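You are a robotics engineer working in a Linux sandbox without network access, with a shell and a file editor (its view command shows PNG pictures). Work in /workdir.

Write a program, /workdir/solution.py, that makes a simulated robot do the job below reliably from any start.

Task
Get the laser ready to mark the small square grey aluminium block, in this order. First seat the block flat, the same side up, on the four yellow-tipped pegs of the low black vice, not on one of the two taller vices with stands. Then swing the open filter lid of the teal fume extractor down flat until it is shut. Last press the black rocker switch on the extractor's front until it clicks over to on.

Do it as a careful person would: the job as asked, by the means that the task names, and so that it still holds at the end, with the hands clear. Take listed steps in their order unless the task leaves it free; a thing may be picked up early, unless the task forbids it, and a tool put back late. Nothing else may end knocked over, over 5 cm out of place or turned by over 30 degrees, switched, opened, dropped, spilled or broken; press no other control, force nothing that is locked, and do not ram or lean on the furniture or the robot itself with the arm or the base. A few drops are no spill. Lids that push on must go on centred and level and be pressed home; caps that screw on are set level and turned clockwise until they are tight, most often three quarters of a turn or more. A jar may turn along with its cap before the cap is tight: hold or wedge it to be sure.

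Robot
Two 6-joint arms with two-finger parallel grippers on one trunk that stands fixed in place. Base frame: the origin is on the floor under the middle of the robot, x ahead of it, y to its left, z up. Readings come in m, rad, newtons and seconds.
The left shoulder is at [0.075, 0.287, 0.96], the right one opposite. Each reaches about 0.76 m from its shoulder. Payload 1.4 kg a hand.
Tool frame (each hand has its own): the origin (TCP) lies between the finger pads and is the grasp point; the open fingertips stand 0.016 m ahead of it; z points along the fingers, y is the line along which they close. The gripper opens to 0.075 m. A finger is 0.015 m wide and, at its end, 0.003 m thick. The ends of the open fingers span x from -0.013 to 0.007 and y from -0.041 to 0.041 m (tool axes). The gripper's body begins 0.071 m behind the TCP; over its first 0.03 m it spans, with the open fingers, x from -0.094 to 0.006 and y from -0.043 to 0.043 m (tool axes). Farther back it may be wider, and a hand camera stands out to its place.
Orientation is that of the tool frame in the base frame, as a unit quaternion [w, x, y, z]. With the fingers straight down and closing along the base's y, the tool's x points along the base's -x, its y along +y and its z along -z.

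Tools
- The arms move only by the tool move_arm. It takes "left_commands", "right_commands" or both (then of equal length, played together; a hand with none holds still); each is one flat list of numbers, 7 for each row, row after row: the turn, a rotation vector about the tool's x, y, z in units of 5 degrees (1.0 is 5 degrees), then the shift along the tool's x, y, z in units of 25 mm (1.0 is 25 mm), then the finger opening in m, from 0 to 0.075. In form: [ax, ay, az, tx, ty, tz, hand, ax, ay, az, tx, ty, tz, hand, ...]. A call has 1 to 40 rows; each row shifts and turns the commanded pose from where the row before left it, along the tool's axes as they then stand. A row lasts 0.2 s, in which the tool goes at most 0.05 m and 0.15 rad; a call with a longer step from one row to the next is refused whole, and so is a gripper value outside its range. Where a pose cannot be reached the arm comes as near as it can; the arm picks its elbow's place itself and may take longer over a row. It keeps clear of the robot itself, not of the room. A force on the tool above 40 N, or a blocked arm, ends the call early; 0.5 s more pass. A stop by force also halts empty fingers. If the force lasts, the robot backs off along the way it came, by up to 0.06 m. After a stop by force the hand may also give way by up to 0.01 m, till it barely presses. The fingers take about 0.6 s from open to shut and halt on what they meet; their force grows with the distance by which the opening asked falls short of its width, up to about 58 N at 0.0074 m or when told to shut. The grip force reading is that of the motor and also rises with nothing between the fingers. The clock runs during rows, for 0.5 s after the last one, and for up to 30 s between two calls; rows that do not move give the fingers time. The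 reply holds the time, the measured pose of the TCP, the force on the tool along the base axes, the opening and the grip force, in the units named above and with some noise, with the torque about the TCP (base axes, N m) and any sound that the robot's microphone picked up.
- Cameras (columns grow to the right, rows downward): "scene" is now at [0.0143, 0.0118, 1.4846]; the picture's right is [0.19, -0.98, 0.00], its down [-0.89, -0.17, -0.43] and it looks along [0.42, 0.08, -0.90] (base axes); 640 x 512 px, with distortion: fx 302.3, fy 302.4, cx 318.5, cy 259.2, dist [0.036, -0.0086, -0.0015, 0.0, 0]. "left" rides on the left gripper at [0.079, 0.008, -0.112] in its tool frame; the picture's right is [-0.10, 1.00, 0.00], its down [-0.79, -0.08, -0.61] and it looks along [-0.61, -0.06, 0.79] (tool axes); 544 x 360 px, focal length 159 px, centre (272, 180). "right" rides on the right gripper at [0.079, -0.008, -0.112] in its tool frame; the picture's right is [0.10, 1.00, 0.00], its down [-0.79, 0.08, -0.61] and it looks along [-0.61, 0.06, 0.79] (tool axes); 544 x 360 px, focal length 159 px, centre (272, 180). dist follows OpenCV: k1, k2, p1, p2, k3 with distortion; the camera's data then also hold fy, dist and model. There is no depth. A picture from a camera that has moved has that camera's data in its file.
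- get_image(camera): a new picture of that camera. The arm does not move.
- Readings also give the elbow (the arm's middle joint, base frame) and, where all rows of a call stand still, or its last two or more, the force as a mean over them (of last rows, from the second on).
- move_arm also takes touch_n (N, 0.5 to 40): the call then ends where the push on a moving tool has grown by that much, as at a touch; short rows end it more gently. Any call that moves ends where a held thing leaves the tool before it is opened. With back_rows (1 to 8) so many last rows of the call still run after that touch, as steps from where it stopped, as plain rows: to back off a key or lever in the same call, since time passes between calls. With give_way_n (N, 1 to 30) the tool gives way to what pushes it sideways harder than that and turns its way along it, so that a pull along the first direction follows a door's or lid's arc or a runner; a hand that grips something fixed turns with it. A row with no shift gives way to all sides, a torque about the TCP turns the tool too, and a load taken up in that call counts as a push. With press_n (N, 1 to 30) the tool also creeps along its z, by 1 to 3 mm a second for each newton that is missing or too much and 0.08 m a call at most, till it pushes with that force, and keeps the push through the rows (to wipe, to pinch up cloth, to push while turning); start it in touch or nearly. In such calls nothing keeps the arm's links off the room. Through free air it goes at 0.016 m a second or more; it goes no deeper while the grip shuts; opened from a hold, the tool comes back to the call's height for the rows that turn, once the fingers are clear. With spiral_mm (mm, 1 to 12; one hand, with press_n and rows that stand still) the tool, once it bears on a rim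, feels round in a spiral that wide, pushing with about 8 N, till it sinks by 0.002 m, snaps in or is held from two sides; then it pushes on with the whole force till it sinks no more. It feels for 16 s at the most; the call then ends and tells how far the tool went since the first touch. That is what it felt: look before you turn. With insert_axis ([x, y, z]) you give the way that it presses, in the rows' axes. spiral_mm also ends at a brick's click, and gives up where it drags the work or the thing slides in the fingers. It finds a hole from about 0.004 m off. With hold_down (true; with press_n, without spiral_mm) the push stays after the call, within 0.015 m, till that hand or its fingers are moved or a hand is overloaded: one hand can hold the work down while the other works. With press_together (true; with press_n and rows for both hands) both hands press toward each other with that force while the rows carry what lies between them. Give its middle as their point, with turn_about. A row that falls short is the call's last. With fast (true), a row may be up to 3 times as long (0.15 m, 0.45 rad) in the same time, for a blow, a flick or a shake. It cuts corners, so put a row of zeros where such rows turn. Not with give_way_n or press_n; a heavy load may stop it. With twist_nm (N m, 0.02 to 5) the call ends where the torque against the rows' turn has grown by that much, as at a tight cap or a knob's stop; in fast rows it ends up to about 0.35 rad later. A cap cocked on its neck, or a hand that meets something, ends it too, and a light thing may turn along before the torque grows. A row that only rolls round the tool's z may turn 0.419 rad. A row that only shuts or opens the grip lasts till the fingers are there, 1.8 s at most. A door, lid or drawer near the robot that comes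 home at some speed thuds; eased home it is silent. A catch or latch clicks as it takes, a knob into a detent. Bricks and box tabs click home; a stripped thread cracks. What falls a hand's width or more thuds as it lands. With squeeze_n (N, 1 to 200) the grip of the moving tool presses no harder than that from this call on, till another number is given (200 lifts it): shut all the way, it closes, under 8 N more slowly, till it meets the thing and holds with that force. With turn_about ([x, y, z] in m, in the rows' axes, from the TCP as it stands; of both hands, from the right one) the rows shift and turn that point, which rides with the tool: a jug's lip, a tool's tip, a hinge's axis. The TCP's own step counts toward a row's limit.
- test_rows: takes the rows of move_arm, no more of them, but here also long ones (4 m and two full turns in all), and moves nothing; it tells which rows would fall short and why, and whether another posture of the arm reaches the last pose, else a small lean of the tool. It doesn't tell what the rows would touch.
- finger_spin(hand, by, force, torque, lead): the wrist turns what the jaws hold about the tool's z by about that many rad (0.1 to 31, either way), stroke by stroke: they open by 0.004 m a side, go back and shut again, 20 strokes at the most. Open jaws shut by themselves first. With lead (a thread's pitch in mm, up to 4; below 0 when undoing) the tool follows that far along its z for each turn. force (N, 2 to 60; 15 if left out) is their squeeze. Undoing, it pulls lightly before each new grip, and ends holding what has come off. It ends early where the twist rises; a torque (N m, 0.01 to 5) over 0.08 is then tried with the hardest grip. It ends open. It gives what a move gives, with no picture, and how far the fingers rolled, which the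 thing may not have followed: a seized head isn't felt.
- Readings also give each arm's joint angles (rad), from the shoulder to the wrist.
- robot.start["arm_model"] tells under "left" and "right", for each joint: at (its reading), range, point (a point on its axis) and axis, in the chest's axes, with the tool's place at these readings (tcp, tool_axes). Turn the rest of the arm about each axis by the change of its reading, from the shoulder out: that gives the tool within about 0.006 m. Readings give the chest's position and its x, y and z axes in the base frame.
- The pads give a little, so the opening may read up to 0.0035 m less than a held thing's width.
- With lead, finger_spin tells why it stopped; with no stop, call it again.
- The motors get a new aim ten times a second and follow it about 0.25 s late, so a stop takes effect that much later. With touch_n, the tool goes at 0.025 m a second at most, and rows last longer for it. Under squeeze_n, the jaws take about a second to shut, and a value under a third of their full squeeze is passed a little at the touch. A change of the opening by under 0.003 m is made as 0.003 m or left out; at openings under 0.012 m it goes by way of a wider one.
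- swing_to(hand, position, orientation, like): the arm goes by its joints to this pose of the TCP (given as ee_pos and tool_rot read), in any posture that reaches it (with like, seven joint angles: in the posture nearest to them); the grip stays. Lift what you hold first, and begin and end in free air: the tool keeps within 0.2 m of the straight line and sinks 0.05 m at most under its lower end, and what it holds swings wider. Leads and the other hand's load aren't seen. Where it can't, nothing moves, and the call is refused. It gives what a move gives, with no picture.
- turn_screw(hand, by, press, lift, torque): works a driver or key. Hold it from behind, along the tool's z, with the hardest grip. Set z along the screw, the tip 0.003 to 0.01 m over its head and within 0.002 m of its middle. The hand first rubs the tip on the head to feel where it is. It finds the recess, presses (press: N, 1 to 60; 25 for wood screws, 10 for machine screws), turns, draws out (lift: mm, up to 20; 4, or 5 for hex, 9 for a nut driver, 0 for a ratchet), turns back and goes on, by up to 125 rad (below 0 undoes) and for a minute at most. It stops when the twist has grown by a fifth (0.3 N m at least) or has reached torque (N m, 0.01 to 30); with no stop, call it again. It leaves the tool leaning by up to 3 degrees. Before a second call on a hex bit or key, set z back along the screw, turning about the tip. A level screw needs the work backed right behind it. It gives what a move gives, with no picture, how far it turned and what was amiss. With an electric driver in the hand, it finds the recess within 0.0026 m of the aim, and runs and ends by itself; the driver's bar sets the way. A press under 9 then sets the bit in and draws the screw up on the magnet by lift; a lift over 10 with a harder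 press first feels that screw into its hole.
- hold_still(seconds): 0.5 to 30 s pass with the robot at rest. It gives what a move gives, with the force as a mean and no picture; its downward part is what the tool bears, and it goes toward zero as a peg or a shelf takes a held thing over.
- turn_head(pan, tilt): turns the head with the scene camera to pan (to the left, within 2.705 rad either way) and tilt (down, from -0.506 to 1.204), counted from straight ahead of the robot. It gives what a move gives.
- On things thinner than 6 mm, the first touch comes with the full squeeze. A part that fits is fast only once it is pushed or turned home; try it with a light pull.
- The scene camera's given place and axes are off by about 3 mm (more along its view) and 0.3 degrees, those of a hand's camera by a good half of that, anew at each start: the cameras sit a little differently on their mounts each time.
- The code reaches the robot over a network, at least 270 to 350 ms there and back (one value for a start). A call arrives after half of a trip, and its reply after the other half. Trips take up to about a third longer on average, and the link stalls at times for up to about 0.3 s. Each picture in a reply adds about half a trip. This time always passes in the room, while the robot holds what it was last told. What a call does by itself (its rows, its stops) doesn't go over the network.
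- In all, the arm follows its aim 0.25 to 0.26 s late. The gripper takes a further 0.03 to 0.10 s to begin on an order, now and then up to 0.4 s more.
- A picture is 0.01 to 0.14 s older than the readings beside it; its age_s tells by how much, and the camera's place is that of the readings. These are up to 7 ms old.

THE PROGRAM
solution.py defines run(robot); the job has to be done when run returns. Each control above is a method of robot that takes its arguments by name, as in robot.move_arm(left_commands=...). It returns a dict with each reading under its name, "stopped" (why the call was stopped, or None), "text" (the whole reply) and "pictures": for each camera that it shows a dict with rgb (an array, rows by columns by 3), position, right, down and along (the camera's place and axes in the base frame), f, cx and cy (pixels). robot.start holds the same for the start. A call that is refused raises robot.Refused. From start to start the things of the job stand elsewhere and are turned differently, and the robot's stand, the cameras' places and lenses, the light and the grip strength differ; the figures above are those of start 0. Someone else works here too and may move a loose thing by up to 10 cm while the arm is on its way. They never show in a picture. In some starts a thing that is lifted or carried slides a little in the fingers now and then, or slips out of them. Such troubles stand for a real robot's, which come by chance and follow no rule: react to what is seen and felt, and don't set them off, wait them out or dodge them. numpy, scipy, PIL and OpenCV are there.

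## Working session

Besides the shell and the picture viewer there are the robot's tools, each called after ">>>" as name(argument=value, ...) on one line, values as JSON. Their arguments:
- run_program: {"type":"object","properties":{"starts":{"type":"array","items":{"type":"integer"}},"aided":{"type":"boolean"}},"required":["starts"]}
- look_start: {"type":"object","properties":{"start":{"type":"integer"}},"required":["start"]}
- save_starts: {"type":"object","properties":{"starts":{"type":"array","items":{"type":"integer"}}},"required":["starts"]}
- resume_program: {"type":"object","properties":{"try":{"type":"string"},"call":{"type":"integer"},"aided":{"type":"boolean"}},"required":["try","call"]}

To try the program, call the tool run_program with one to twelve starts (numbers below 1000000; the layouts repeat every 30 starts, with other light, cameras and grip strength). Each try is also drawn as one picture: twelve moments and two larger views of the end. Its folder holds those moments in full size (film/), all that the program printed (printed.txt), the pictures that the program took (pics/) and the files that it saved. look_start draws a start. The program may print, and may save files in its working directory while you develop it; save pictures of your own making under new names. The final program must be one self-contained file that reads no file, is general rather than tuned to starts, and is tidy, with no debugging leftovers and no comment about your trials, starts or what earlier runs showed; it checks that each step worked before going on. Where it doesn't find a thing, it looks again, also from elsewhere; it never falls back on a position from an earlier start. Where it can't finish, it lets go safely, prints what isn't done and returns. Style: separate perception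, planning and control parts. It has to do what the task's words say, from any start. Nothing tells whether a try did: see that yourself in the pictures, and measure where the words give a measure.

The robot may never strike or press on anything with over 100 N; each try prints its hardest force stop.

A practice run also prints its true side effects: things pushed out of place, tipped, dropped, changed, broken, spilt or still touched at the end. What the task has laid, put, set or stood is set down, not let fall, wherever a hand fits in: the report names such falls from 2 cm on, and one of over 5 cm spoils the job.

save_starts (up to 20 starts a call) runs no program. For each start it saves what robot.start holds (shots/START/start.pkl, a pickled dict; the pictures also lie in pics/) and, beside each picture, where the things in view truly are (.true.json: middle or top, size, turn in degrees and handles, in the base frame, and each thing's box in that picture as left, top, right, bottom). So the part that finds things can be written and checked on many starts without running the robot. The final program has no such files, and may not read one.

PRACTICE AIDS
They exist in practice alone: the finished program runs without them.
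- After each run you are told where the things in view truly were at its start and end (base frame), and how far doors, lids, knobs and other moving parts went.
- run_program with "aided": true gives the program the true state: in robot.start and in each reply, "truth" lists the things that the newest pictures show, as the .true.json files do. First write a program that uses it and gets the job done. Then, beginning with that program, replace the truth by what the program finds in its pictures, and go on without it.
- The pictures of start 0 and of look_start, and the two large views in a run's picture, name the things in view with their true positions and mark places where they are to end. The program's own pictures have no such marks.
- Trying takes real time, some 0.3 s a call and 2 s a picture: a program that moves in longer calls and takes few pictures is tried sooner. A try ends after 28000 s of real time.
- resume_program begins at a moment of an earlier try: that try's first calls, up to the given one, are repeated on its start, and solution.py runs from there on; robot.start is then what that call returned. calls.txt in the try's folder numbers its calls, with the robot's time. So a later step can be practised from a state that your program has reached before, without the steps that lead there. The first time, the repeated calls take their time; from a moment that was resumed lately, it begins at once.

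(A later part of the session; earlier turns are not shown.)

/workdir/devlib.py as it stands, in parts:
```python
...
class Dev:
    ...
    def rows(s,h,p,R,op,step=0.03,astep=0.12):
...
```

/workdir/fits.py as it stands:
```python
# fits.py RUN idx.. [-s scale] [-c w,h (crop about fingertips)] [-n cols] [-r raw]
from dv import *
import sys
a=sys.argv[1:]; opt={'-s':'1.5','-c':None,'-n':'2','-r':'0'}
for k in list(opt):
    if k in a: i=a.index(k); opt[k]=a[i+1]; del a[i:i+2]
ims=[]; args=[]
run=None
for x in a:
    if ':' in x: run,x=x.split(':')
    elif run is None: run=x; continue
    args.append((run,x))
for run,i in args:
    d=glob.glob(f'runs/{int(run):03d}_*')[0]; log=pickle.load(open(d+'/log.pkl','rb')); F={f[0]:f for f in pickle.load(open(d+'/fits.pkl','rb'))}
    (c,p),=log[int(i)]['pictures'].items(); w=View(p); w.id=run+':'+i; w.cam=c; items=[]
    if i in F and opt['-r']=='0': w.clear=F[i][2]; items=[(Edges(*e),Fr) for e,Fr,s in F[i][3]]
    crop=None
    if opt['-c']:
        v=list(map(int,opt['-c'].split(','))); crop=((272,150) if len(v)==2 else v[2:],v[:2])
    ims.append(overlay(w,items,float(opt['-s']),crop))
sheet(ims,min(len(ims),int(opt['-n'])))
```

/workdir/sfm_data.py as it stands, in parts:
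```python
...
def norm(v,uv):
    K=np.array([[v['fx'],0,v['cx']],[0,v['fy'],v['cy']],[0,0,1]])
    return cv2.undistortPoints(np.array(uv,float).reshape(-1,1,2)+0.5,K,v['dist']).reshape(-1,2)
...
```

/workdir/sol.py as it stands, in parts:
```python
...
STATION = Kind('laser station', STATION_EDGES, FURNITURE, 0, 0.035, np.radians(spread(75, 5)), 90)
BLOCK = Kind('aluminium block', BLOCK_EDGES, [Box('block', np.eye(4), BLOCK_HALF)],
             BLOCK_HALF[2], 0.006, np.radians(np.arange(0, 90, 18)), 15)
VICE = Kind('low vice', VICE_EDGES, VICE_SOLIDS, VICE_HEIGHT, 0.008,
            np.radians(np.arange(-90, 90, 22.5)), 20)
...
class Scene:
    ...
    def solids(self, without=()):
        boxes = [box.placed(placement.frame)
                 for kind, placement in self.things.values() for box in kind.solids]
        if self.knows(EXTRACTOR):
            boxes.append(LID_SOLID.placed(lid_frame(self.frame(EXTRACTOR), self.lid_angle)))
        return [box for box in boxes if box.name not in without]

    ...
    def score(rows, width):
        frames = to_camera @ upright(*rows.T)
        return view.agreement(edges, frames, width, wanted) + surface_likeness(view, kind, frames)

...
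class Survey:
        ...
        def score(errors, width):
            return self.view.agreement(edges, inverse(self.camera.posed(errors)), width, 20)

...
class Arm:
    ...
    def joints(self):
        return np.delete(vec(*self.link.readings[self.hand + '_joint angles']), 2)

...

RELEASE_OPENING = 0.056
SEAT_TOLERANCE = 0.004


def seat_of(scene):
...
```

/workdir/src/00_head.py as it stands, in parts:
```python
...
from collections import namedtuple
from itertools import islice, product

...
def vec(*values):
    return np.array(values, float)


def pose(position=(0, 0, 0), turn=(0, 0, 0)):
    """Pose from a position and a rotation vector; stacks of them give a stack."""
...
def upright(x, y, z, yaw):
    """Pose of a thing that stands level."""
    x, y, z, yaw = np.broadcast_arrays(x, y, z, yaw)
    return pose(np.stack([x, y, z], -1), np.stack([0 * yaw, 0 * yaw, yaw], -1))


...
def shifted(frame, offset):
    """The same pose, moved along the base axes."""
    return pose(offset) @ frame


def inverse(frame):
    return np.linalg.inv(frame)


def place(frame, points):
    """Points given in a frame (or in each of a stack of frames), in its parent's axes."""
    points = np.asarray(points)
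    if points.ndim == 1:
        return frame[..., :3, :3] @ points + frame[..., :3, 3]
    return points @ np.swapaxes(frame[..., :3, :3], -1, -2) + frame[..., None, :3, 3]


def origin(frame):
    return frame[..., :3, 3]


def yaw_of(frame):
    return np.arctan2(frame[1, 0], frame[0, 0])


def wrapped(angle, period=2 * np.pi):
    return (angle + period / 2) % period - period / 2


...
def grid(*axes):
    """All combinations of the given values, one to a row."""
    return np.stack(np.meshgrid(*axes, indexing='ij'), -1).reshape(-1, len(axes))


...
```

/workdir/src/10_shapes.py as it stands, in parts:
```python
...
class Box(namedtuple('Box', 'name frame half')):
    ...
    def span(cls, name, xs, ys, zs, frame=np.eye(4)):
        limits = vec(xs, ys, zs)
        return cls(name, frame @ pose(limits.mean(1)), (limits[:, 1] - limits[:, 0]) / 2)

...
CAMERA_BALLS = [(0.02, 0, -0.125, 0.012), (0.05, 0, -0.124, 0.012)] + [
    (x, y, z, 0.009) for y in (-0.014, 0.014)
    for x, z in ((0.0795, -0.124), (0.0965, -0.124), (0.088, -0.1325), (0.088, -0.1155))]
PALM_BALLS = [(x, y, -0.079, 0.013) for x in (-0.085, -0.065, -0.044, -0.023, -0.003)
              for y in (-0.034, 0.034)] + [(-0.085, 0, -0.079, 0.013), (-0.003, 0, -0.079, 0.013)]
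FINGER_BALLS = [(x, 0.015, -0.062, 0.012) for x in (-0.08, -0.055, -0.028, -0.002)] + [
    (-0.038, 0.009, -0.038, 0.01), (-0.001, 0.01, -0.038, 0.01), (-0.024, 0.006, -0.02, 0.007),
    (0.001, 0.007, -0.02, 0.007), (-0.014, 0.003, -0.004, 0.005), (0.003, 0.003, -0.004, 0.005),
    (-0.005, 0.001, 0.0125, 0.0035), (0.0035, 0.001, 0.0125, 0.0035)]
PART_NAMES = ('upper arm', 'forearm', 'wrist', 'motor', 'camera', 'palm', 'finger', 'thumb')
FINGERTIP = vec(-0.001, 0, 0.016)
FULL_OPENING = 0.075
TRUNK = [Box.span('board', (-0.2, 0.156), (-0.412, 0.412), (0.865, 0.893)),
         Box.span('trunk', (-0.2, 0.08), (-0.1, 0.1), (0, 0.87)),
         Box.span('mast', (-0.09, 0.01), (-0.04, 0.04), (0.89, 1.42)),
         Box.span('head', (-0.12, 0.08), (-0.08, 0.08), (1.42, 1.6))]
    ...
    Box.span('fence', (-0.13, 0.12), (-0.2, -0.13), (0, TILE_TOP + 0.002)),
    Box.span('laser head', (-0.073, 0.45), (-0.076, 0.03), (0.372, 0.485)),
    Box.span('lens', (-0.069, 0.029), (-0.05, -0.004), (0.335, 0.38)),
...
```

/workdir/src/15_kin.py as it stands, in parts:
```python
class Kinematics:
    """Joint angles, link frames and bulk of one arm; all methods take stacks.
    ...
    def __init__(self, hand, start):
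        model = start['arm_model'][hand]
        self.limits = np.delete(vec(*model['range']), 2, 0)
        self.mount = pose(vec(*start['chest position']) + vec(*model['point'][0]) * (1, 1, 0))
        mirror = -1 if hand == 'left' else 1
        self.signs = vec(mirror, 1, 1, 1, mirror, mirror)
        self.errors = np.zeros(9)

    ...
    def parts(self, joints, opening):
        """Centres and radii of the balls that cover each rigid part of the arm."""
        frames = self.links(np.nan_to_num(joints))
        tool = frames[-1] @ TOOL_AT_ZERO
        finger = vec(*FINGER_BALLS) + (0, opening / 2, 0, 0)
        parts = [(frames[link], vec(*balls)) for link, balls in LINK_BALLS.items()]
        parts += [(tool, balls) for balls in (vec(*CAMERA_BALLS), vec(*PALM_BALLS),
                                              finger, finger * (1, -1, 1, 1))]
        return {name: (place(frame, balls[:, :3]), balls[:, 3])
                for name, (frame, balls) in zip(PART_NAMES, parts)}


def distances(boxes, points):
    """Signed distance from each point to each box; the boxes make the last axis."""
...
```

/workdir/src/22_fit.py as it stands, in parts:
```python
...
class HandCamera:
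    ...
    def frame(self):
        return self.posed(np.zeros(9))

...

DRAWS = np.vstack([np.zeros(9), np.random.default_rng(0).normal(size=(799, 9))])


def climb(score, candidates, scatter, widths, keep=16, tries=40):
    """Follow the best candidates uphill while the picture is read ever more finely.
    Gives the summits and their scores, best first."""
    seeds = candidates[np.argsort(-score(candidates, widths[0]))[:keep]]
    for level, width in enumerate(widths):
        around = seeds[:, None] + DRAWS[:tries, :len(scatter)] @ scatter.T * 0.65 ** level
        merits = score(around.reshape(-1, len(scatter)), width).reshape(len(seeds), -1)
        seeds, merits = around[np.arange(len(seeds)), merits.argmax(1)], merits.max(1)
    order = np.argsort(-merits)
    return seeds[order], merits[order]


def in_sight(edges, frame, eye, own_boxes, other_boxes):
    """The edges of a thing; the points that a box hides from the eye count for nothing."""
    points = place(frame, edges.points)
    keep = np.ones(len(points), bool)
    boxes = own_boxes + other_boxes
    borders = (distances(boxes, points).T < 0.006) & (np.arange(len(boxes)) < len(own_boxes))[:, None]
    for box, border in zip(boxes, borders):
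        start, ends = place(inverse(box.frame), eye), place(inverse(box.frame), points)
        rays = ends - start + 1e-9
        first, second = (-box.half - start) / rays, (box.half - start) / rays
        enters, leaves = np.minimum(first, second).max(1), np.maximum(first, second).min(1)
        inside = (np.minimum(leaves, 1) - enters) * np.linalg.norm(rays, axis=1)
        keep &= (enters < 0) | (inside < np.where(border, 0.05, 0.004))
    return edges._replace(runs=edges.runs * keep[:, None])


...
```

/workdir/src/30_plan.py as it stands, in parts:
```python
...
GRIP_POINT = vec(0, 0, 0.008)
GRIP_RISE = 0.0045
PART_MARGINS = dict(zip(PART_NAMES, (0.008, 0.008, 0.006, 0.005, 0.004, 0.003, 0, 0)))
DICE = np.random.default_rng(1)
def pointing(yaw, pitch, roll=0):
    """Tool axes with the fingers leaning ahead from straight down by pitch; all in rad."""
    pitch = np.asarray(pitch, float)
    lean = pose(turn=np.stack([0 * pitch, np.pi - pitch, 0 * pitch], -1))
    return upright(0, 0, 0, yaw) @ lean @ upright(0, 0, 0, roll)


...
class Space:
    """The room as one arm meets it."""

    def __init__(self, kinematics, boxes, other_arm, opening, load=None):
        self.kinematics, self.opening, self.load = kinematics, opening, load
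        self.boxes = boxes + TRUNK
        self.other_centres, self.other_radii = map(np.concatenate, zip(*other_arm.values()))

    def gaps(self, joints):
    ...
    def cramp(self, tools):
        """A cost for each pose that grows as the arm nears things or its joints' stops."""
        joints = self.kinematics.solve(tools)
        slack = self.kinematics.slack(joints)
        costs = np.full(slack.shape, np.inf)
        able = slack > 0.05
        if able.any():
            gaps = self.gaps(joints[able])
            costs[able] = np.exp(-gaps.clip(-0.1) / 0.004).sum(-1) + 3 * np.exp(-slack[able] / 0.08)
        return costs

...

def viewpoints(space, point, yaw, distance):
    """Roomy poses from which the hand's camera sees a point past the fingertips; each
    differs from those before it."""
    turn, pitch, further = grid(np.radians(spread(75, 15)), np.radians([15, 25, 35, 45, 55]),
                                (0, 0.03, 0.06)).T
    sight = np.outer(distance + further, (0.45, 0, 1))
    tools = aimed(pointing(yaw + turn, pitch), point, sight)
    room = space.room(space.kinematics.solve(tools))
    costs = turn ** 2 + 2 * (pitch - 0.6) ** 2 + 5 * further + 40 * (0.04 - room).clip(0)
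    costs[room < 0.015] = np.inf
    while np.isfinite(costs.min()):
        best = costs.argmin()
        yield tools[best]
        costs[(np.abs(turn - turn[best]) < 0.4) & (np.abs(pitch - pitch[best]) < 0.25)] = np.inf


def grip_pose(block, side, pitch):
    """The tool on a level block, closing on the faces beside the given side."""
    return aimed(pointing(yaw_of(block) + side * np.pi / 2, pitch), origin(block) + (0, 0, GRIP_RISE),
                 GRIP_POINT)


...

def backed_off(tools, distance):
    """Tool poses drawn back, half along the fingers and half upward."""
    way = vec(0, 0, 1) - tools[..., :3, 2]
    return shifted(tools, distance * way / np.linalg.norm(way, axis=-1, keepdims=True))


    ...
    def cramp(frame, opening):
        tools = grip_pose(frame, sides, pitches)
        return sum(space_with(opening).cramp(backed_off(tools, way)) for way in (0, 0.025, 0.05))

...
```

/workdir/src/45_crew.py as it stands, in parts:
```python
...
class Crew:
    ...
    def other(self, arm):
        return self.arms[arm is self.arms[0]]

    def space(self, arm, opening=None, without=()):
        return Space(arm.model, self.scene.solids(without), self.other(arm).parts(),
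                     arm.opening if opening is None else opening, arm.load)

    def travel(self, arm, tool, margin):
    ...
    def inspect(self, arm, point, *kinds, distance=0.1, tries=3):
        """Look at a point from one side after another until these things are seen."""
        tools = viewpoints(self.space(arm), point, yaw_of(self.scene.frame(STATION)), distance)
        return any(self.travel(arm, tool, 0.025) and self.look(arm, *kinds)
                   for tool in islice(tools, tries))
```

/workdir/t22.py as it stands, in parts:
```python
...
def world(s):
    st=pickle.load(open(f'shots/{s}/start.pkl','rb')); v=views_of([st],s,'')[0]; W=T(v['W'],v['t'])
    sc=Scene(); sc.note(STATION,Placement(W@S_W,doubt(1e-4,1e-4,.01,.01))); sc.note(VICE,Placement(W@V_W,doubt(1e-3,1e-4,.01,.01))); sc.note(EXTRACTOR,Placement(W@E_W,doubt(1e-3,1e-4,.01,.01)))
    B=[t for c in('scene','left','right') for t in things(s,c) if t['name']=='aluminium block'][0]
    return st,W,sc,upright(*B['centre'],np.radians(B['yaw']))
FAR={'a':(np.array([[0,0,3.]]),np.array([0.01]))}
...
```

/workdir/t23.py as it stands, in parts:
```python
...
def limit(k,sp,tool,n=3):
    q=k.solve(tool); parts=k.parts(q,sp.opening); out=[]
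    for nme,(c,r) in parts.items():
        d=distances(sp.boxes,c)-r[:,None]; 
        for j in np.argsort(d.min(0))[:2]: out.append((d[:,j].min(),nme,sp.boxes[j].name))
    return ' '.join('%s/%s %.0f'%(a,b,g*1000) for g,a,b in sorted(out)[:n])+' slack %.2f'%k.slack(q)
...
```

>>> run_program(starts=[1], aided=true)

```text
start 1: the program ran to its end; ended at 74 s after 51 calls; force stops 0; side effects: none; picture: runs/009_start1/film.png
truly, at the start (base frame, m): aluminium block middle [0.449, 0.334, 0.76], turned -88.0 degrees; flat peg vice pegs top [0.47, 0.224, 0.824], turned -90.0 degrees; extractor filter lid middle [0.62, -0.251, 0.854], turned to 80.0 degrees (shut 0.0, open 88.0); extractor switch middle [0.576, -0.163, 0.804], turned to -12.0 degrees (shut -12.0, open 12.0); lens cap middle [0.522, 0.129, 1.09], turned -90.0 degrees; mouse menu button middle [0.483, -0.154, 0.775], slid to -0.0 (shut 0.0, open 0.001); mouse click button middle [0.486, -0.177, 0.775], slid to -0.0 (shut 0.0, open 0.001); wireless mouse middle [0.503, -0.164, 0.767], turned -83.0 degrees; wooden stick middle [0.489, -0.082, 0.753], turned -90.0 degrees; long hex key middle [0.504, -0.097, 0.752], turned -90.0 degrees; flat peg vice screw middle [0.47, 0.177, 0.802], turned to 0.0 degrees (shut 0.0, open 360.0); flat peg vice jaw middle [0.47, 0.204, 0.811], slid to -0.0 (shut -0.018, open 0.002); key strap middle [0.544, -0.297, 1.098]; short hex key middle [0.517, -0.102, 0.752], turned -90.0 degrees; flat peg vice middle [0.47, 0.222, 0.811], turned -90.0 degrees; laser key middle [0.522, -0.35, 1.113], turned to -0.0 degrees (shut 0.0, open 90.0)
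truly, at the end (base frame, m): aluminium block middle [0.449, 0.334, 0.76], turned -88.0 degrees; flat peg vice pegs top [0.47, 0.224, 0.824], turned -90.0 degrees; extractor filter lid middle [0.62, -0.251, 0.854], turned to 80.0 degrees (shut 0.0, open 88.0); extractor switch middle [0.576, -0.163, 0.804], turned to -12.0 degrees (shut -12.0, open 12.0); stop screw middle [0.438, 0.272, 0.779], turned -90.0 degrees; flat peg vice middle [0.47, 0.222, 0.811], turned -90.0 degrees; flat peg vice jaw middle [0.47, 0.204, 0.811], slid to -0.0 (shut -0.018, open 0.002); white plastic block middle [0.431, 0.468, 0.757], turned -90.0 degrees; tray side clamp middle [0.541, 0.309, 0.976], slid to 0.0 (shut 0.0, open 0.064); flat peg vice screw middle [0.47, 0.177, 0.802], turned to 0.0 degrees (shut 0.0, open 360.0); lens locker door middle [0.506, 0.517, 0.827], turned to 0.0 degrees (shut 0.0, open 100.0); key strap middle [0.544, -0.297, 1.098]; laser key middle [0.522, -0.35, 1.113], turned to -0.0 degrees (shut 0.0, open 90.0); round metal plug middle [0.609, 0.33, 0.758], turned -86.0 degrees; motor lead middle [0.606, 0.378, 0.756]; white backing tile middle [0.542, 0.156, 0.78], turned -90.0 degrees
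truly, parts that move: extractor filter lid turns from 0 (shut) to 88 (open) degrees: 80 at the start, 80 to 80 on the way, 80 at the end; extractor switch turns from -12 (shut) to 12 (open) degrees: -12 at the start, -12 to -12 on the way, -12 at the end; mouse menu button slides from 0 (shut) to 1 (open) mm: -0 at the start, -0 to -0 on the way, -0 at the end; mouse click button slides from 0 (shut) to 1 (open) mm: -0 at the start, -0 to -0 on the way, -0 at the end; flat peg vice screw turns from 0 (shut) to 360 (open) degrees: 0 at the start, 0 to 0 on the way, 0 at the end; flat peg vice jaw slides from -18 (shut) to 2 (open) mm: -0 at the start, -0 to -0 on the way, -0 at the end; laser key turns from 0 (shut) to 90 (open) degrees: -0 at the start, -0 to -0 on the way, -0 at the end; tray side clamp slides from 0 (shut) to 64 (open) mm: 0 at the start, 0 to 0 on the way, 0 at the end
0.1 0.  0. ]
       ok  aluminium block q 0.94 sup 0.95 len 56 at [456.7 333.1 760.1] yaw 91.7 tilt 0.1 | off [ 7.7 -0.9] yaw -0.3 
-> inspect cpu 7.0
     route 1 room [26.4 56.6]
  38 l rows 4 tool [411.8 331.3 858.1] lag [-4.5 -2.2 -4.5] [ 0.5  0.6 -0.3] F [0.5, 0.4, -2.2] w 19.9/0N
  39 PIC hand oriented True sup [0.74 0.71] len [250.  25.] corr [-1.1 -2.1  1.1] [-0.  -0.2 -0.4]
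       ok  aluminium block q 0.81 sup 0.84 len 43 at [455.7 332.8 760.2] yaw 91.6 tilt 0.1 | off [ 6.7 -1.2] yaw -0.4 
<- inspect True
     route 1 room [57.2 16.3]
  40 l rows 5 tool [438.5 332.1 802.3] lag [ 1.4 -0.6  2.5] [ 0.  -0.6  0.2] F [1.1, -1.0, 3.0] w 19.9/0N
  41 PIC hand oriented True sup [0.53 0.93] len [163.  26.] corr [0.5 1.  0.1] [0.  0.1 0.4]
       ok  aluminium block q 0.85 sup 0.92 len 50 at [455.9 333.1 760.2] yaw 91.6 tilt 0.1 | off [ 6.9 -0.9] yaw -0.4 
  42 l rows 4 tool [436.1 332.6 784.3] lag [-0.4 -0.5  0.3] [-0.   0.2  0.2] F [-0.3, -0.9, 2.4] w 19.9/0N
     settled [-0.9 -0.2  0.3] [-0.   0.3  0.2]
  43 l rows 6 tool [437.2 332.6 781.2] lag [17.6  0.6 19.4] [-0.1 -5.3  0.5] F [-0.7, -1.2, 1.8] w 19.9/0N
  44 PIC hand oriented True sup [0.54 0.73] len [158.  20.] corr [ 1.7 -0.3  1. ] [-0.2 -0.1  0.1]
       ok  aluminium block q 0.72 sup 0.86 len 36 at [456.2 333.  760.3] yaw 91.3 tilt 0.1 | off [ 7.2 -1. ] yaw -0.7 
  45 l rows 6 tool [400.2 344.6 763.9] lag [12.7 -0.6  9.3] [ 0.3 -3.1  0.2] F [1.5, -1.1, 0.6] w 19.5/0N
  46 PIC hand oriented False sup [0.45 0.82] len [172.  19.] corr [-0.7 -0.5 -0.6] [ 0.2  0.1 -0.2]
       ok  aluminium block q 0.60 sup 0.74 len 14 at [456.3 333.2 760.4] yaw 91.3 tilt 0.1 | off [ 7.3 -0.8] yaw -0.7 
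  47 l rows 1 tool [400.6 344.5 764.2] lag [ 0.3 -0.4  0.4] [ 0.1 -0.2 -0.1] F [1.0, -1.0, 0.2] w 19.9/0N
  48 l rows 4 tool [391.3 343.4 793.5] lag [ 0.8 -1.5 -0.9] [ 0.  0. -0.] F [2.5, 0.3, -5.4] w 19.9/0N
  49 PIC hand oriented True sup [0.56 0.86] len [196.  29.] corr [-1.3 -0.5 -1.5] [ 0.3 -0.  -0.3]
       ok  aluminium block q 0.81 sup 0.91 len 34 at [454.6 333.4 760.4] yaw 92.1 tilt 0.1 | off [ 5.6 -0.6] yaw 0.1 
-> inspect cpu 7.9
     route 2 room [23.1 56.6]
  50 l rows 7 tool [412.8 333.2 857.8] lag [-3.8  0.4 -4.9] [-0.2  0.5  0.2] F [-2.2, 1.1, -2.8] w 19.9/0N
  51 PIC hand oriented True sup [0.75 0.69] len [242.  25.] corr [-0.8  2.1  0.1] [ 0.   0.3 -0. ]
       ok  aluminium block q 0.77 sup 0.82 len 44 at [455.3 333.  760.5] yaw 92.0 tilt 0.1 | off [ 6.3 -1. ] yaw 0.0 
<- inspect True
END cpu 8.2
```

```bash
cd /workdir; grep -E "rows|settled" runs/009_start1/printed.txt | sed -n 3,22p; python fits.py 9 18 20 31 33 -s 3 -c 220,130,272,150 -n 2 -r 1
```

```text
  11 l rows 14 tool [416.4 334.4 864.7] lag [-0.6  1.5  1.9] [-0.6 -0.  -0.5] F [-0.6, 0.7, 1.8] w 74.9/0N
  13 l rows 4 tool [437.9 333.7 802.2] lag [0.7 0.5 2.4] [-0.1 -0.4  0.1] F [-0.2, 0.0, 3.3] w 19.9/0N
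  15 l rows 4 tool [438.4 332.9 785.6] lag [1.2 0.1 1.9] [-0.  -0.2  0.3] F [0.6, 1.2, 5.0] w 19.9/0N
  16 l rows 1 tool [438.6 332.8 785.6] lag [ 2.1 -0.1  3.1] [-0.1 -0.5  0.2] F [-0.3, 0.4, 2.8] w 19.9/0N
  17 l rows 1 tool [436.1 332.3 782.7] lag [1.6 0.2 2.3] [-0.2 -0.4 -0. ] F [-0.8, 0.7, 1.6] w 19.9/0N
     settled [-1.1 -0.5 -1.2] [ 0.   0.3 -0.2]
  18 l rows 3 tool [437.4 333.9 782. ] lag [ 8.3  1.5 11. ] [-0.2 -2.6 -0.1] F [-1.5, 0.0, 1.4] w 19.9/0N
  20 l rows 8 tool [431.1 369.2 775.6] lag [ 2.1 -1.6  3.9] [-0.3 -1.1 -0. ] F [-0.8, -0.4, 1.5] w 19.9/0N
  22 l rows 1 tool [432.1 368.8 776.9] lag [-0.2 -0.5 -0.3] [ 0.1  0.2 -0.1] F [0.9, 0.3, 0.2] w 19.9/0N
  23 l rows 4 tool [424.2 369.1 806.6] lag [ 1.6  0.2 -0.5] [-0.1 -0.  -0.2] F [2.0, 0.2, -5.2] w 19.9/0N
  25 l rows 5 tool [414.3 334.6 857.9] lag [-2.1  1.6 -4.9] [-0.1  0.6  0.2] F [-1.6, 0.6, -2.8] w 19.9/0N
  27 l rows 5 tool [440.  334.6 803. ] lag [2.9 1.7 3. ] [-0.2 -0.4  0.3] F [0.7, 0.9, 3.1] w 19.9/0N
  29 l rows 5 tool [437.5 333.8 785.4] lag [0.2 1.2 1.3] [-0.3 -0.2  0.3] F [0.6, 1.2, 2.5] w 19.9/0N
  30 l rows 1 tool [436.4 334.3 783.9] lag [-0.1  1.9  1. ] [-0.6  0.   0.5] F [-1.4, 0.6, 1.9] w 19.9/0N
     settled [-0.6  1.3 -0.1] [-0.4  0.1  0. ]
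  31 l rows 6 tool [437.  333.  781.3] lag [16.4  1.4 19.1] [-0.1 -5.   0.4] F [-0.3, 0.9, 6.8] w 19.9/0N
  33 l rows 6 tool [459.8 332.5 783.3] lag [5.4 0.3 9.2] [ 0.1 -2.1  0.3] F [-2.4, 0.1, 4.0] w 19.9/0N
  35 l rows 1 tool [460.1 332.6 784. ] lag [0.6 0.2 1.1] [ 0.  -0.3  0.1] F [-0.9, 1.0, 0.8] w 19.9/0N
  36 l rows 4 tool [451.1 332.  812.4] lag [ 1.1 -0.5 -1.5] [-0.  -0.2 -0. ] F [2.4, -0.4, -3.0] w 19.9/0N
  38 l rows 4 tool [411.8 331.3 858.1] lag [-4.5 -2.2 -4.5] [ 0.5  0.6 -0.3] F [0.5, 0.4, -2.2] w 19.9/0NTraceback (most recent call last):
  File "/workdir/fits.py", line 15, in <module>
    (c,p),=log[int(i)]['pictures'].items(); w=View(p); w.id=run+':'+i; w.cam=c; items=[]
    ^^^^^^
ValueError: not enough values to unpack (expected 1, got 0)
```

View /workdir/v/m.png

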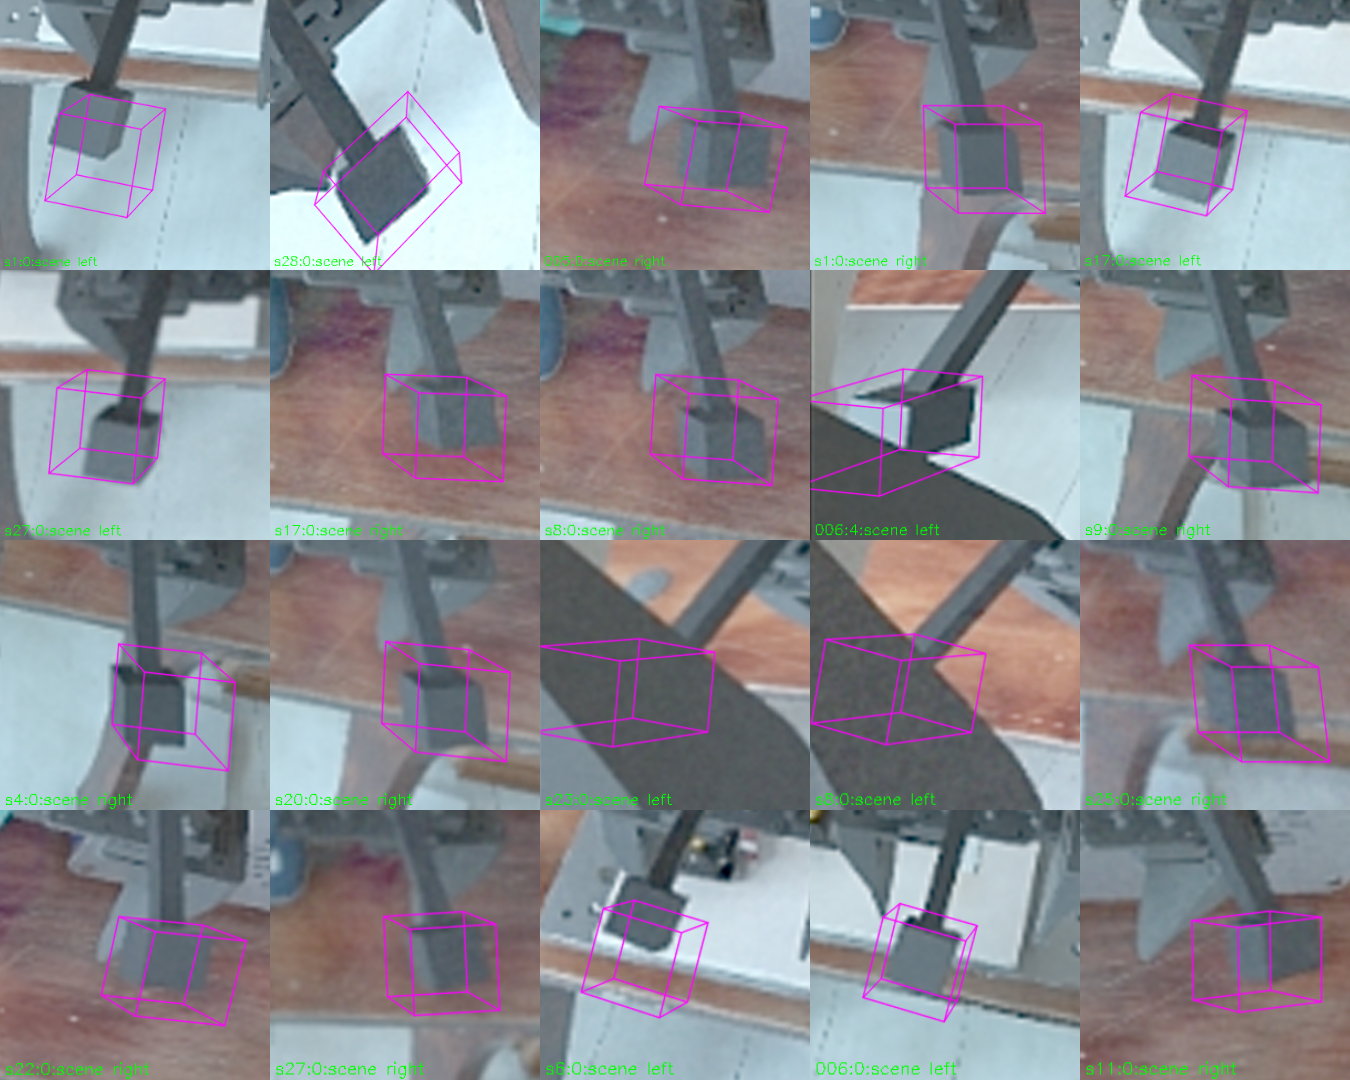

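```bash
cd /workdir; python - <<'E'
p='src/22_fit.py'; s=open(p).read()
a=s.index('DRAWS ='); b=s.index('def in_sight')
s=s[:a]+s[b:]
open(p,'w').write(s)
p='src/00_head.py'; s=open(p).read()
s+='''

DRAWS = np.vstack([np.zeros(9), np.random.default_rng(0).normal(size=(799, 9))])


def climb(score, candidates, scatter, stages, keep=16, tries=40):
    """Follow the best candidates uphill in ever smaller steps; score takes a stack of them
    and the stage. Gives the summits and their scores, best first."""
    seeds = candidates[np.argsort(-score(candidates, stages[0]))[:keep]]
    for level, stage in enumerate(stages):
        around = seeds[:, None] + DRAWS[:tries, :len(scatter)] @ scatter.T * 0.65 ** level
        merits = score(around.reshape(-1, len(scatter)), stage).reshape(len(seeds), -1)
        seeds, merits = around[np.arange(len(seeds)), merits.argmax(1)], merits.max(1)
    order = np.argsort(-merits)
    return seeds[order], merits[order]
'''
open(p,'w').write(s)
p='src/10_shapes.py'; s=open(p).read()
s=s.replace("FINGERTIP =","PAD_POINTS = vec(*[(0.003 - 0.1 * (z - 0.016), 0, z) for z in np.arange(0.016, -0.025, -0.005)],\n                 (-0.005, 0, 0.016), (-0.012, 0, 0.004))\nFINGERTIP =")
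s=s.replace("""    Box.span('laser head',""","""    Box.span('stop screw', (-0.111, -0.097), (0.109, 0.123), (0, 0.038)),
    Box.span('laser head',""")
open(p,'w').write(s)
p='src/30_plan.py'; s=open(p).read()
a=s.index('def grip_pose')
s=s[:a]+'''def backed_off(tools, distance, slope):
    """Tool poses drawn up and back toward the wrist; slope is the angle from the vertical."""
    back = -tools[..., :3, 2] + tools[..., :3, 0] * np.sign(-tools[..., 2:3, 2])
    back = back * (1, 1, 0) / np.linalg.norm(back[..., :2], axis=-1, keepdims=True) * -np.sign(
        np.sum(back[..., :2] * tools[..., :2, 2], -1, keepdims=True))
    slope = np.asarray(slope)[..., None]
    return shifted(tools, distance * (back * np.sin(slope) + vec(0, 0, 1) * np.cos(slope)))
'''
s=s[:a]+'''def backed_off(tools, distance, slope):
    """Tool poses drawn up and back from where they point; slope counts from the vertical."""
    slope = np.asarray(slope)[..., None]
    back = np.cross((0, 0, 1), tools[..., :3, 1])
    return shifted(tools, distance * (back * np.sin(slope) + vec(0, 0, 1) * np.cos(slope)))


def cramp_on_way(space, tools, slope):
    """The cost of some tool poses together with that of the way in."""
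    return sum(space.cramp(backed_off(tools, distance, slope)) for distance in (0, 0.02, APPROACH))


# tool: its pose in the block's frame. slope: of the way in and out.
Grip = namedtuple('Grip', 'cost tool opening slope')


def best_grip(space, block, seat):
    """How to take the block so that there is room both where it lies and at its seat."""
    pitches = np.radians(np.arange(10, 71, 5))
    sides = np.arange(4)[:, None] * np.pi / 2
    at_seat = cramp_on_way(space.opened(RELEASE_OPENING), seat @ grip_pose(sides, pitches), SEAT_SLOPE)
    at_seat = at_seat.min(0).clip(0, 1000)
    low, high = vec((-np.pi, pitches[0], 0, -0.008, 0.05, 0.2),
                    (np.pi, pitches[-1], 0.015, 0.008, 0.066, 1.25))

    def merit(rows, _):
        yaw, pitch, setback, aside, opening, slope = rows.clip(low, high).T
        tools = grip_pose(yaw, pitch, setback, aside)
        pads = PAD_POINTS + vec(1, -1)[:, None, None, None] * np.outer(opening, (0, 0.5, 0))[:, None]
        play = distances(BLOCK.solids, place(tools, pads)).min((-2, -1))
        askew = wrapped(yaw, np.pi / 2)
        sideways = wrapped(yaw + yaw_of(block) - space.heading)
        return -(cramp_on_way(space.opened(opening), block @ tools, slope) + np.interp(pitch, pitches, at_seat)
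                 + 6 * np.exp(-play / 0.003).sum(0) + 25 * askew ** 2 + 2 * (setback / 0.015) ** 2
                 + (aside / 0.01) ** 2 + 2 * (pitch - 0.5) ** 2 + sideways ** 2 + (slope - 0.4) ** 2)

    candidates = grid(wrapped(np.add.outer(sides, (-0.2, 0, 0.2)).ravel()), pitches, (0, 0.013),
                      (-0.005, 0, 0.005), (0.056,), (0.4, 1.0))
    summits, merits = climb(merit, candidates, np.diag([0.06, 0.05, 0.003, 0.002, 0.003, 0.15]), range(6), 10)
    yaw, pitch, setback, aside, opening, slope = summits[0].clip(low, high)
    return Grip(-merits[0], grip_pose(yaw, pitch, setback, aside), opening, slope)


def squared_up(load):
    """The block's pose in the tool's axes once the closing fingers have centred it."""
    across = max(np.vstack([load[:3, :2].T, -load[:3, :2].T]), key=lambda axis: axis[1])
    return pose(origin(load) * (1, 0, 1), np.cross(across, (0, 1, 0))) @ pose(-origin(load)) @ load
'''
s=s.replace('''def backed_off(''','''def grip_pose(yaw, pitch, setback=0, aside=0):
    """The tool in the block's frame, by so much short of its middle and to the left of it."""
    return (upright(0, 0, 0, yaw) @ upright(-setback, aside, GRIP_RISE, 0) @ pointing(0, pitch)
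            @ pose(-GRIP_POINT))


def backed_off(''')
s=s.replace("PART_MARGINS =","RELEASE_OPENING = 0.056\nAPPROACH = 0.045\nSEAT_SLOPE = 0.5\nPART_MARGINS =")
s=s.replace('''    def __init__(self, kinematics, boxes, other_arm, opening, load=None):
        self.kinematics, self.opening, self.load = kinematics, opening, load
        self.boxes = boxes + TRUNK
        self.other_centres, self.other_radii = map(np.concatenate, zip(*other_arm.values()))
''','''    def __init__(self, kinematics, boxes, heading, other_arm, opening, load):
        self.kinematics, self.heading, self.opening, self.load = kinematics, heading, opening, load
        self.boxes = boxes + TRUNK
        self.other_centres, self.other_radii = map(np.concatenate, zip(*other_arm.values()))

    def opened(self, opening):
        """The same for an empty hand with this opening."""
        space = copy(self)
        space.opening, space.load = opening, None
        return space
''')
s=s.replace('''            gaps = self.gaps(joints[able])
''','''            space = self.opened(self.opening[able]) if np.ndim(self.opening) else self
            gaps = space.gaps(joints[able])
''')
s=s.replace("def viewpoints(space, point, yaw, distance):","def viewpoints(space, point, distance):").replace("pointing(yaw + turn, pitch), point, sight","pointing(space.heading + turn, pitch), point, sight")
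open(p,'w').write(s)
p='src/00_head.py'; s=open(p).read()
s=s.replace("from itertools","from copy import copy\nfrom itertools")
open(p,'w').write(s)
p='src/15_kin.py'; s=open(p).read()
s=s.replace('''        finger = vec(*FINGER_BALLS) + (0, opening / 2, 0, 0)
''','''        finger, half = vec(*FINGER_BALLS), np.multiply.outer(opening, (0, 0.5, 0))
''').replace('''        parts += [(tool, balls) for balls in (vec(*CAMERA_BALLS), vec(*PALM_BALLS),
                                              finger, finger * (1, -1, 1, 1))]
''','''        parts += [(tool, vec(*CAMERA_BALLS)), (tool, vec(*PALM_BALLS)),
                  (tool @ pose(half), finger), (tool @ pose(-half), finger * (1, -1, 1, 1))]
''')
open(p,'w').write(s)
p='src/45_crew.py'; s=open(p).read()
s=s.replace('''    def space(self, arm, opening=None, without=()):
        return Space(arm.model, self.scene.solids(without), self.other(arm).parts(),
                     arm.opening if opening is None else opening, arm.load)
''','''    def space(self, arm, *without):
        return Space(arm.model, self.scene.solids(without), yaw_of(self.scene.frame(STATION)),
                     self.other(arm).parts(), max(arm.opening, arm.width), arm.load)
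''').replace("viewpoints(self.space(arm), point, yaw_of(self.scene.frame(STATION)), distance)","viewpoints(self.space(arm), point, distance)")
open(p,'w').write(s)
E
./build.sh; cat > t29.py <<'E'
from t23 import *
import time,sys
for s in (map(int,sys.argv[1:]) if sys.argv[1:] else range(30)):
    st,W,sc,B=world(s); k=Kinematics('left',st); BW=inverse(W)@B; t0=time.time()
    sp=Space(k,sc.solids(),yaw_of(W),FAR,0.06,None); g=best_grip(sp,B,sc.frame(VICE)@pose((0,0,.01)))
    tool=B@g.tool; p=place(g.tool,GRIP_POINT); y=np.arctan2(-g.tool[0,1],g.tool[1,1]); loc=place(upright(0,0,0,-y),p)
    pads=PAD_POINTS+vec(1,-1)[:,None,None]*vec(0,g.opening/2,0); play=distances(BLOCK.solids,place(g.tool,pads)).min((-2,-1))
    print('%2d'%s,BW[:2,3]*1000,'%3.0f'%np.degrees(wrapped(yaw_of(BW),np.pi/2)),'cost %5.1f yaw %4.0f askew %3.0f pitch %2.0f back %2.0f aside %2.0f op %2.0f slope %2.0f'%(g.cost,np.degrees(wrapped(y+yaw_of(BW))),np.degrees(wrapped(y,np.pi/2)),np.degrees(np.arccos(-g.tool[2,2])),-loc[0]*1000,loc[1]*1000,g.opening*1000,np.degrees(g.slope)),'play',play*1000,limit(k,sp.opened(g.opening),tool,2),'|',limit(k,sp.opened(g.opening),backed_off(tool,.045,g.slope),1),'t %.1f'%(time.time()-t0))
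E
python t29.py
```

```text
 0 [358. 334.] -15 cost   5.5 yaw   72 askew  -3 pitch 40 back  0 aside  3 op 61 slope 11 play [12.5  7.3] thumb/plate 3 thumb/screw 5 slack 0.67 | thumb/screw 19 slack 0.67 t 0.6
 1 [399. 334.]   2 cost  10.4 yaw    2 askew  -0 pitch 41 back -0 aside  5 op 53 slope 11 play [10.9  1.9] thumb/plate -3 finger/desk 5 slack 0.65 | thumb/plate 25 slack 0.64 t 0.5
 2 [457. 371.]   6 cost   2.9 yaw    5 askew  -1 pitch 57 back  6 aside -1 op 62 slope 34 play [10.6 11.5] finger/desk 6 thumb/desk 6 slack 0.64 | thumb/tray 21 slack 0.54 t 0.5
 3 [393. 389.]  40 cost   2.0 yaw   39 askew  -1 pitch 45 back  0 aside  0 op 66 slope 24 play [12.9 12.7] finger/desk 5 thumb/desk 5 slack 0.46 | thumb/tray stop 19 slack 0.45 t 0.5
 4 [454. 357.]  19 cost   4.3 yaw   12 askew  -7 pitch 52 back  3 aside  2 op 60 slope 41 play [10.7  6.4] thumb/plate 4 finger/desk 5 slack 0.75 | thumb/tray 14 slack 0.62 t 0.6
 5 [414. 347.]   7 cost   3.5 yaw    7 askew  -0 pitch 40 back  0 aside  3 op 59 slope 25 play [12.5  6.8] thumb/plate 4 finger/desk 5 slack 0.50 | palm/tray stop 19 slack 0.46 t 0.7
 6 [376. 367.] -21 cost   1.6 yaw  -21 askew   0 pitch 42 back  1 aside  0 op 66 slope 28 play [12.9 12.8] finger/desk 5 thumb/desk 5 slack 0.65 | thumb/plate 40 slack 0.63 t 0.7
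 7 [396. 376.]   3 cost   1.6 yaw    2 askew  -1 pitch 41 back  0 aside -0 op 66 slope 19 play [12.6 13. ] finger/desk 5 thumb/desk 5 slack 0.41 | thumb/tray stop 33 slack 0.39 t 0.5
 8 [412. 343.]  12 cost   4.7 yaw   12 askew   0 pitch 40 back -0 aside  4 op 58 slope 22 play [12.5  5.3] thumb/plate 1 finger/desk 5 slack 0.51 | thumb/tray 16 slack 0.47 t 0.5
 9 [469. 364.] -12 cost   5.8 yaw   -5 askew   7 pitch 60 back 15 aside -0 op 66 slope 37 play [10.3 13.9] finger/desk 6 thumb/desk 6 slack 0.53 | finger/locker roof 25 slack 0.49 t 0.5
10 [416. 364.]   0 cost   2.1 yaw    0 askew   0 pitch 42 back  1 aside  1 op 66 slope 24 play [13.5 12.5] finger/desk 5 thumb/desk 5 slack 0.28 | palm/tray stop 21 slack 0.25 t 0.5
11 [357. 385.]  13 cost   1.8 yaw   12 askew  -1 pitch 40 back  1 aside -1 op 66 slope 11 play [12.2 13.2] finger/desk 5 thumb/desk 5 slack 0.32 | camera/board 26 slack 0.33 t 0.5
12 [447. 372.]   8 cost   2.1 yaw    8 askew  -0 pitch 55 back  3 aside  0 op 66 slope 33 play [13.1 12.9] finger/desk 6 thumb/desk 6 slack 0.71 | thumb/tray 20 slack 0.60 t 0.5
13 [382. 397.]   6 cost   2.4 yaw    6 askew   0 pitch 40 back  0 aside -2 op 61 slope 23 play [ 8.3 12.9] finger/plastic block 5 finger/desk 5 slack 0.59 | finger/plastic block 34 slack 0.55 t 0.5
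14 [497.1 376. ]  14 cost  17.8 yaw    8 askew  -6 pitch 54 back 15 aside -5 op 56 slope 71 play [ 3.9 11.1] palm/locker roof 1 wrist/tray stop 3 slack 0.83 | finger/locker roof 11 slack 1.04 t 0.4
15 [360. 374.]  23 cost   1.9 yaw   21 askew  -2 pitch 40 back -0 aside -0 op 66 slope 18 play [12.2 12.8] finger/desk 5 thumb/desk 5 slack 0.31 | camera/board 31 slack 0.32 t 0.5
16 [393. 364.]  -2 cost   1.5 yaw   -2 askew   0 pitch 40 back -0 aside  1 op 66 slope 22 play [13.5 12.5] finger/desk 5 thumb/desk 5 slack 0.54 | thumb/plate 32 slack 0.52 t 0.5
17 [345. 386.] -14 cost   1.9 yaw  -14 askew   0 pitch 40 back  0 aside -0 op 66 slope 11 play [12.8 13.2] finger/desk 5 thumb/desk 5 slack 0.37 | camera/board 15 slack 0.40 t 0.5
18 [351. 382.]  15 cost   4.1 yaw  -65 askew  10 pitch 44 back  1 aside -1 op 66 slope 16 play [ 9.1 12.2] finger/desk 5 thumb/desk 6 slack 0.38 | finger/locker handle 39 slack 0.30 t 0.5
19 [458. 349.]  16 cost   6.5 yaw    8 askew  -8 pitch 52 back  2 aside  2 op 59 slope 45 play [10.5  4.8] thumb/plate 1 finger/desk 5 slack 0.51 | thumb/screw 14 slack 0.39 t 0.5
20 [375. 334.] -30 cost   4.8 yaw  -33 askew  -3 pitch 44 back 10 aside  3 op 60 slope 28 play [12.4  6.2] thumb/plate 2 finger/desk 5 slack 0.63 | thumb/plate 27 slack 0.62 t 0.6
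21 [371. 393.]  43 cost   2.1 yaw   43 askew  -0 pitch 40 back  1 aside -0 op 66 slope 25 play [12.5 13.4] finger/desk 5 thumb/desk 5 slack 0.45 | thumb/tray stop 29 slack 0.43 t 0.5
22 [387. 373.] -44 cost   2.2 yaw  -43 askew   1 pitch 46 back  1 aside -0 op 66 slope 22 play [12.2 13.2] finger/desk 5 thumb/desk 5 slack 0.76 | finger/tray 24 slack 0.70 t 0.5
23 [447. 356.]  25 cost   5.0 yaw   16 askew  -9 pitch 50 back  2 aside  3 op 61 slope 42 play [11.6  5.7] thumb/plate 4 finger/desk 5 slack 0.72 | thumb/screw 13 slack 0.60 t 0.6
24 [410. 334.]   6 cost  10.9 yaw    6 askew  -0 pitch 42 back  0 aside  5 op 53 slope 11 play [11.3  1.6] thumb/plate -4 finger/desk 5 slack 0.46 | palm/tray stop 16 slack 0.46 t 0.5
25 [398. 369.]  35 cost   2.0 yaw   34 askew  -1 pitch 44 back -0 aside  1 op 66 slope 26 play [13.3 12.2] finger/desk 5 thumb/desk 5 slack 0.67 | thumb/tray 20 slack 0.63 t 0.6
26 [403. 347.]   2 cost   3.1 yaw    2 askew   0 pitch 40 back  0 aside  3 op 60 slope 18 play [13.1  6.9] thumb/plate 5 finger/desk 5 slack 0.74 | palm/tray stop 24 slack 0.72 t 0.8
27 [360. 356.]   7 cost   2.0 yaw    6 askew  -1 pitch 40 back  0 aside  2 op 64 slope 20 play [13.3 10.2] finger/desk 5 thumb/desk 5 slack 0.57 | thumb/plate 27 slack 0.54 t 0.5
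28 [489.3 330.1]  -7 cost  20.2 yaw  -16 askew  -9 pitch 54 back 15 aside  4 op 54 slope 66 play [11.4  0.8] thumb/plate -2 wrist/tray stop 5 slack 0.48 | finger/locker roof 11 slack 0.91 t 0.4
29 [466. 348.]   3 cost   5.3 yaw    1 askew  -2 pitch 53 back  5 aside  3 op 58 slope 47 play [11.5  5.8] thumb/plate 2 finger/desk 5 slack 0.72 | thumb/plate 16 slack 0.58 t 0.6
```

```bash
cd /workdir; python fits.py 9 41 46 8:39 8:30 -s 1.3 -n 2
```

```text
(no output)
```

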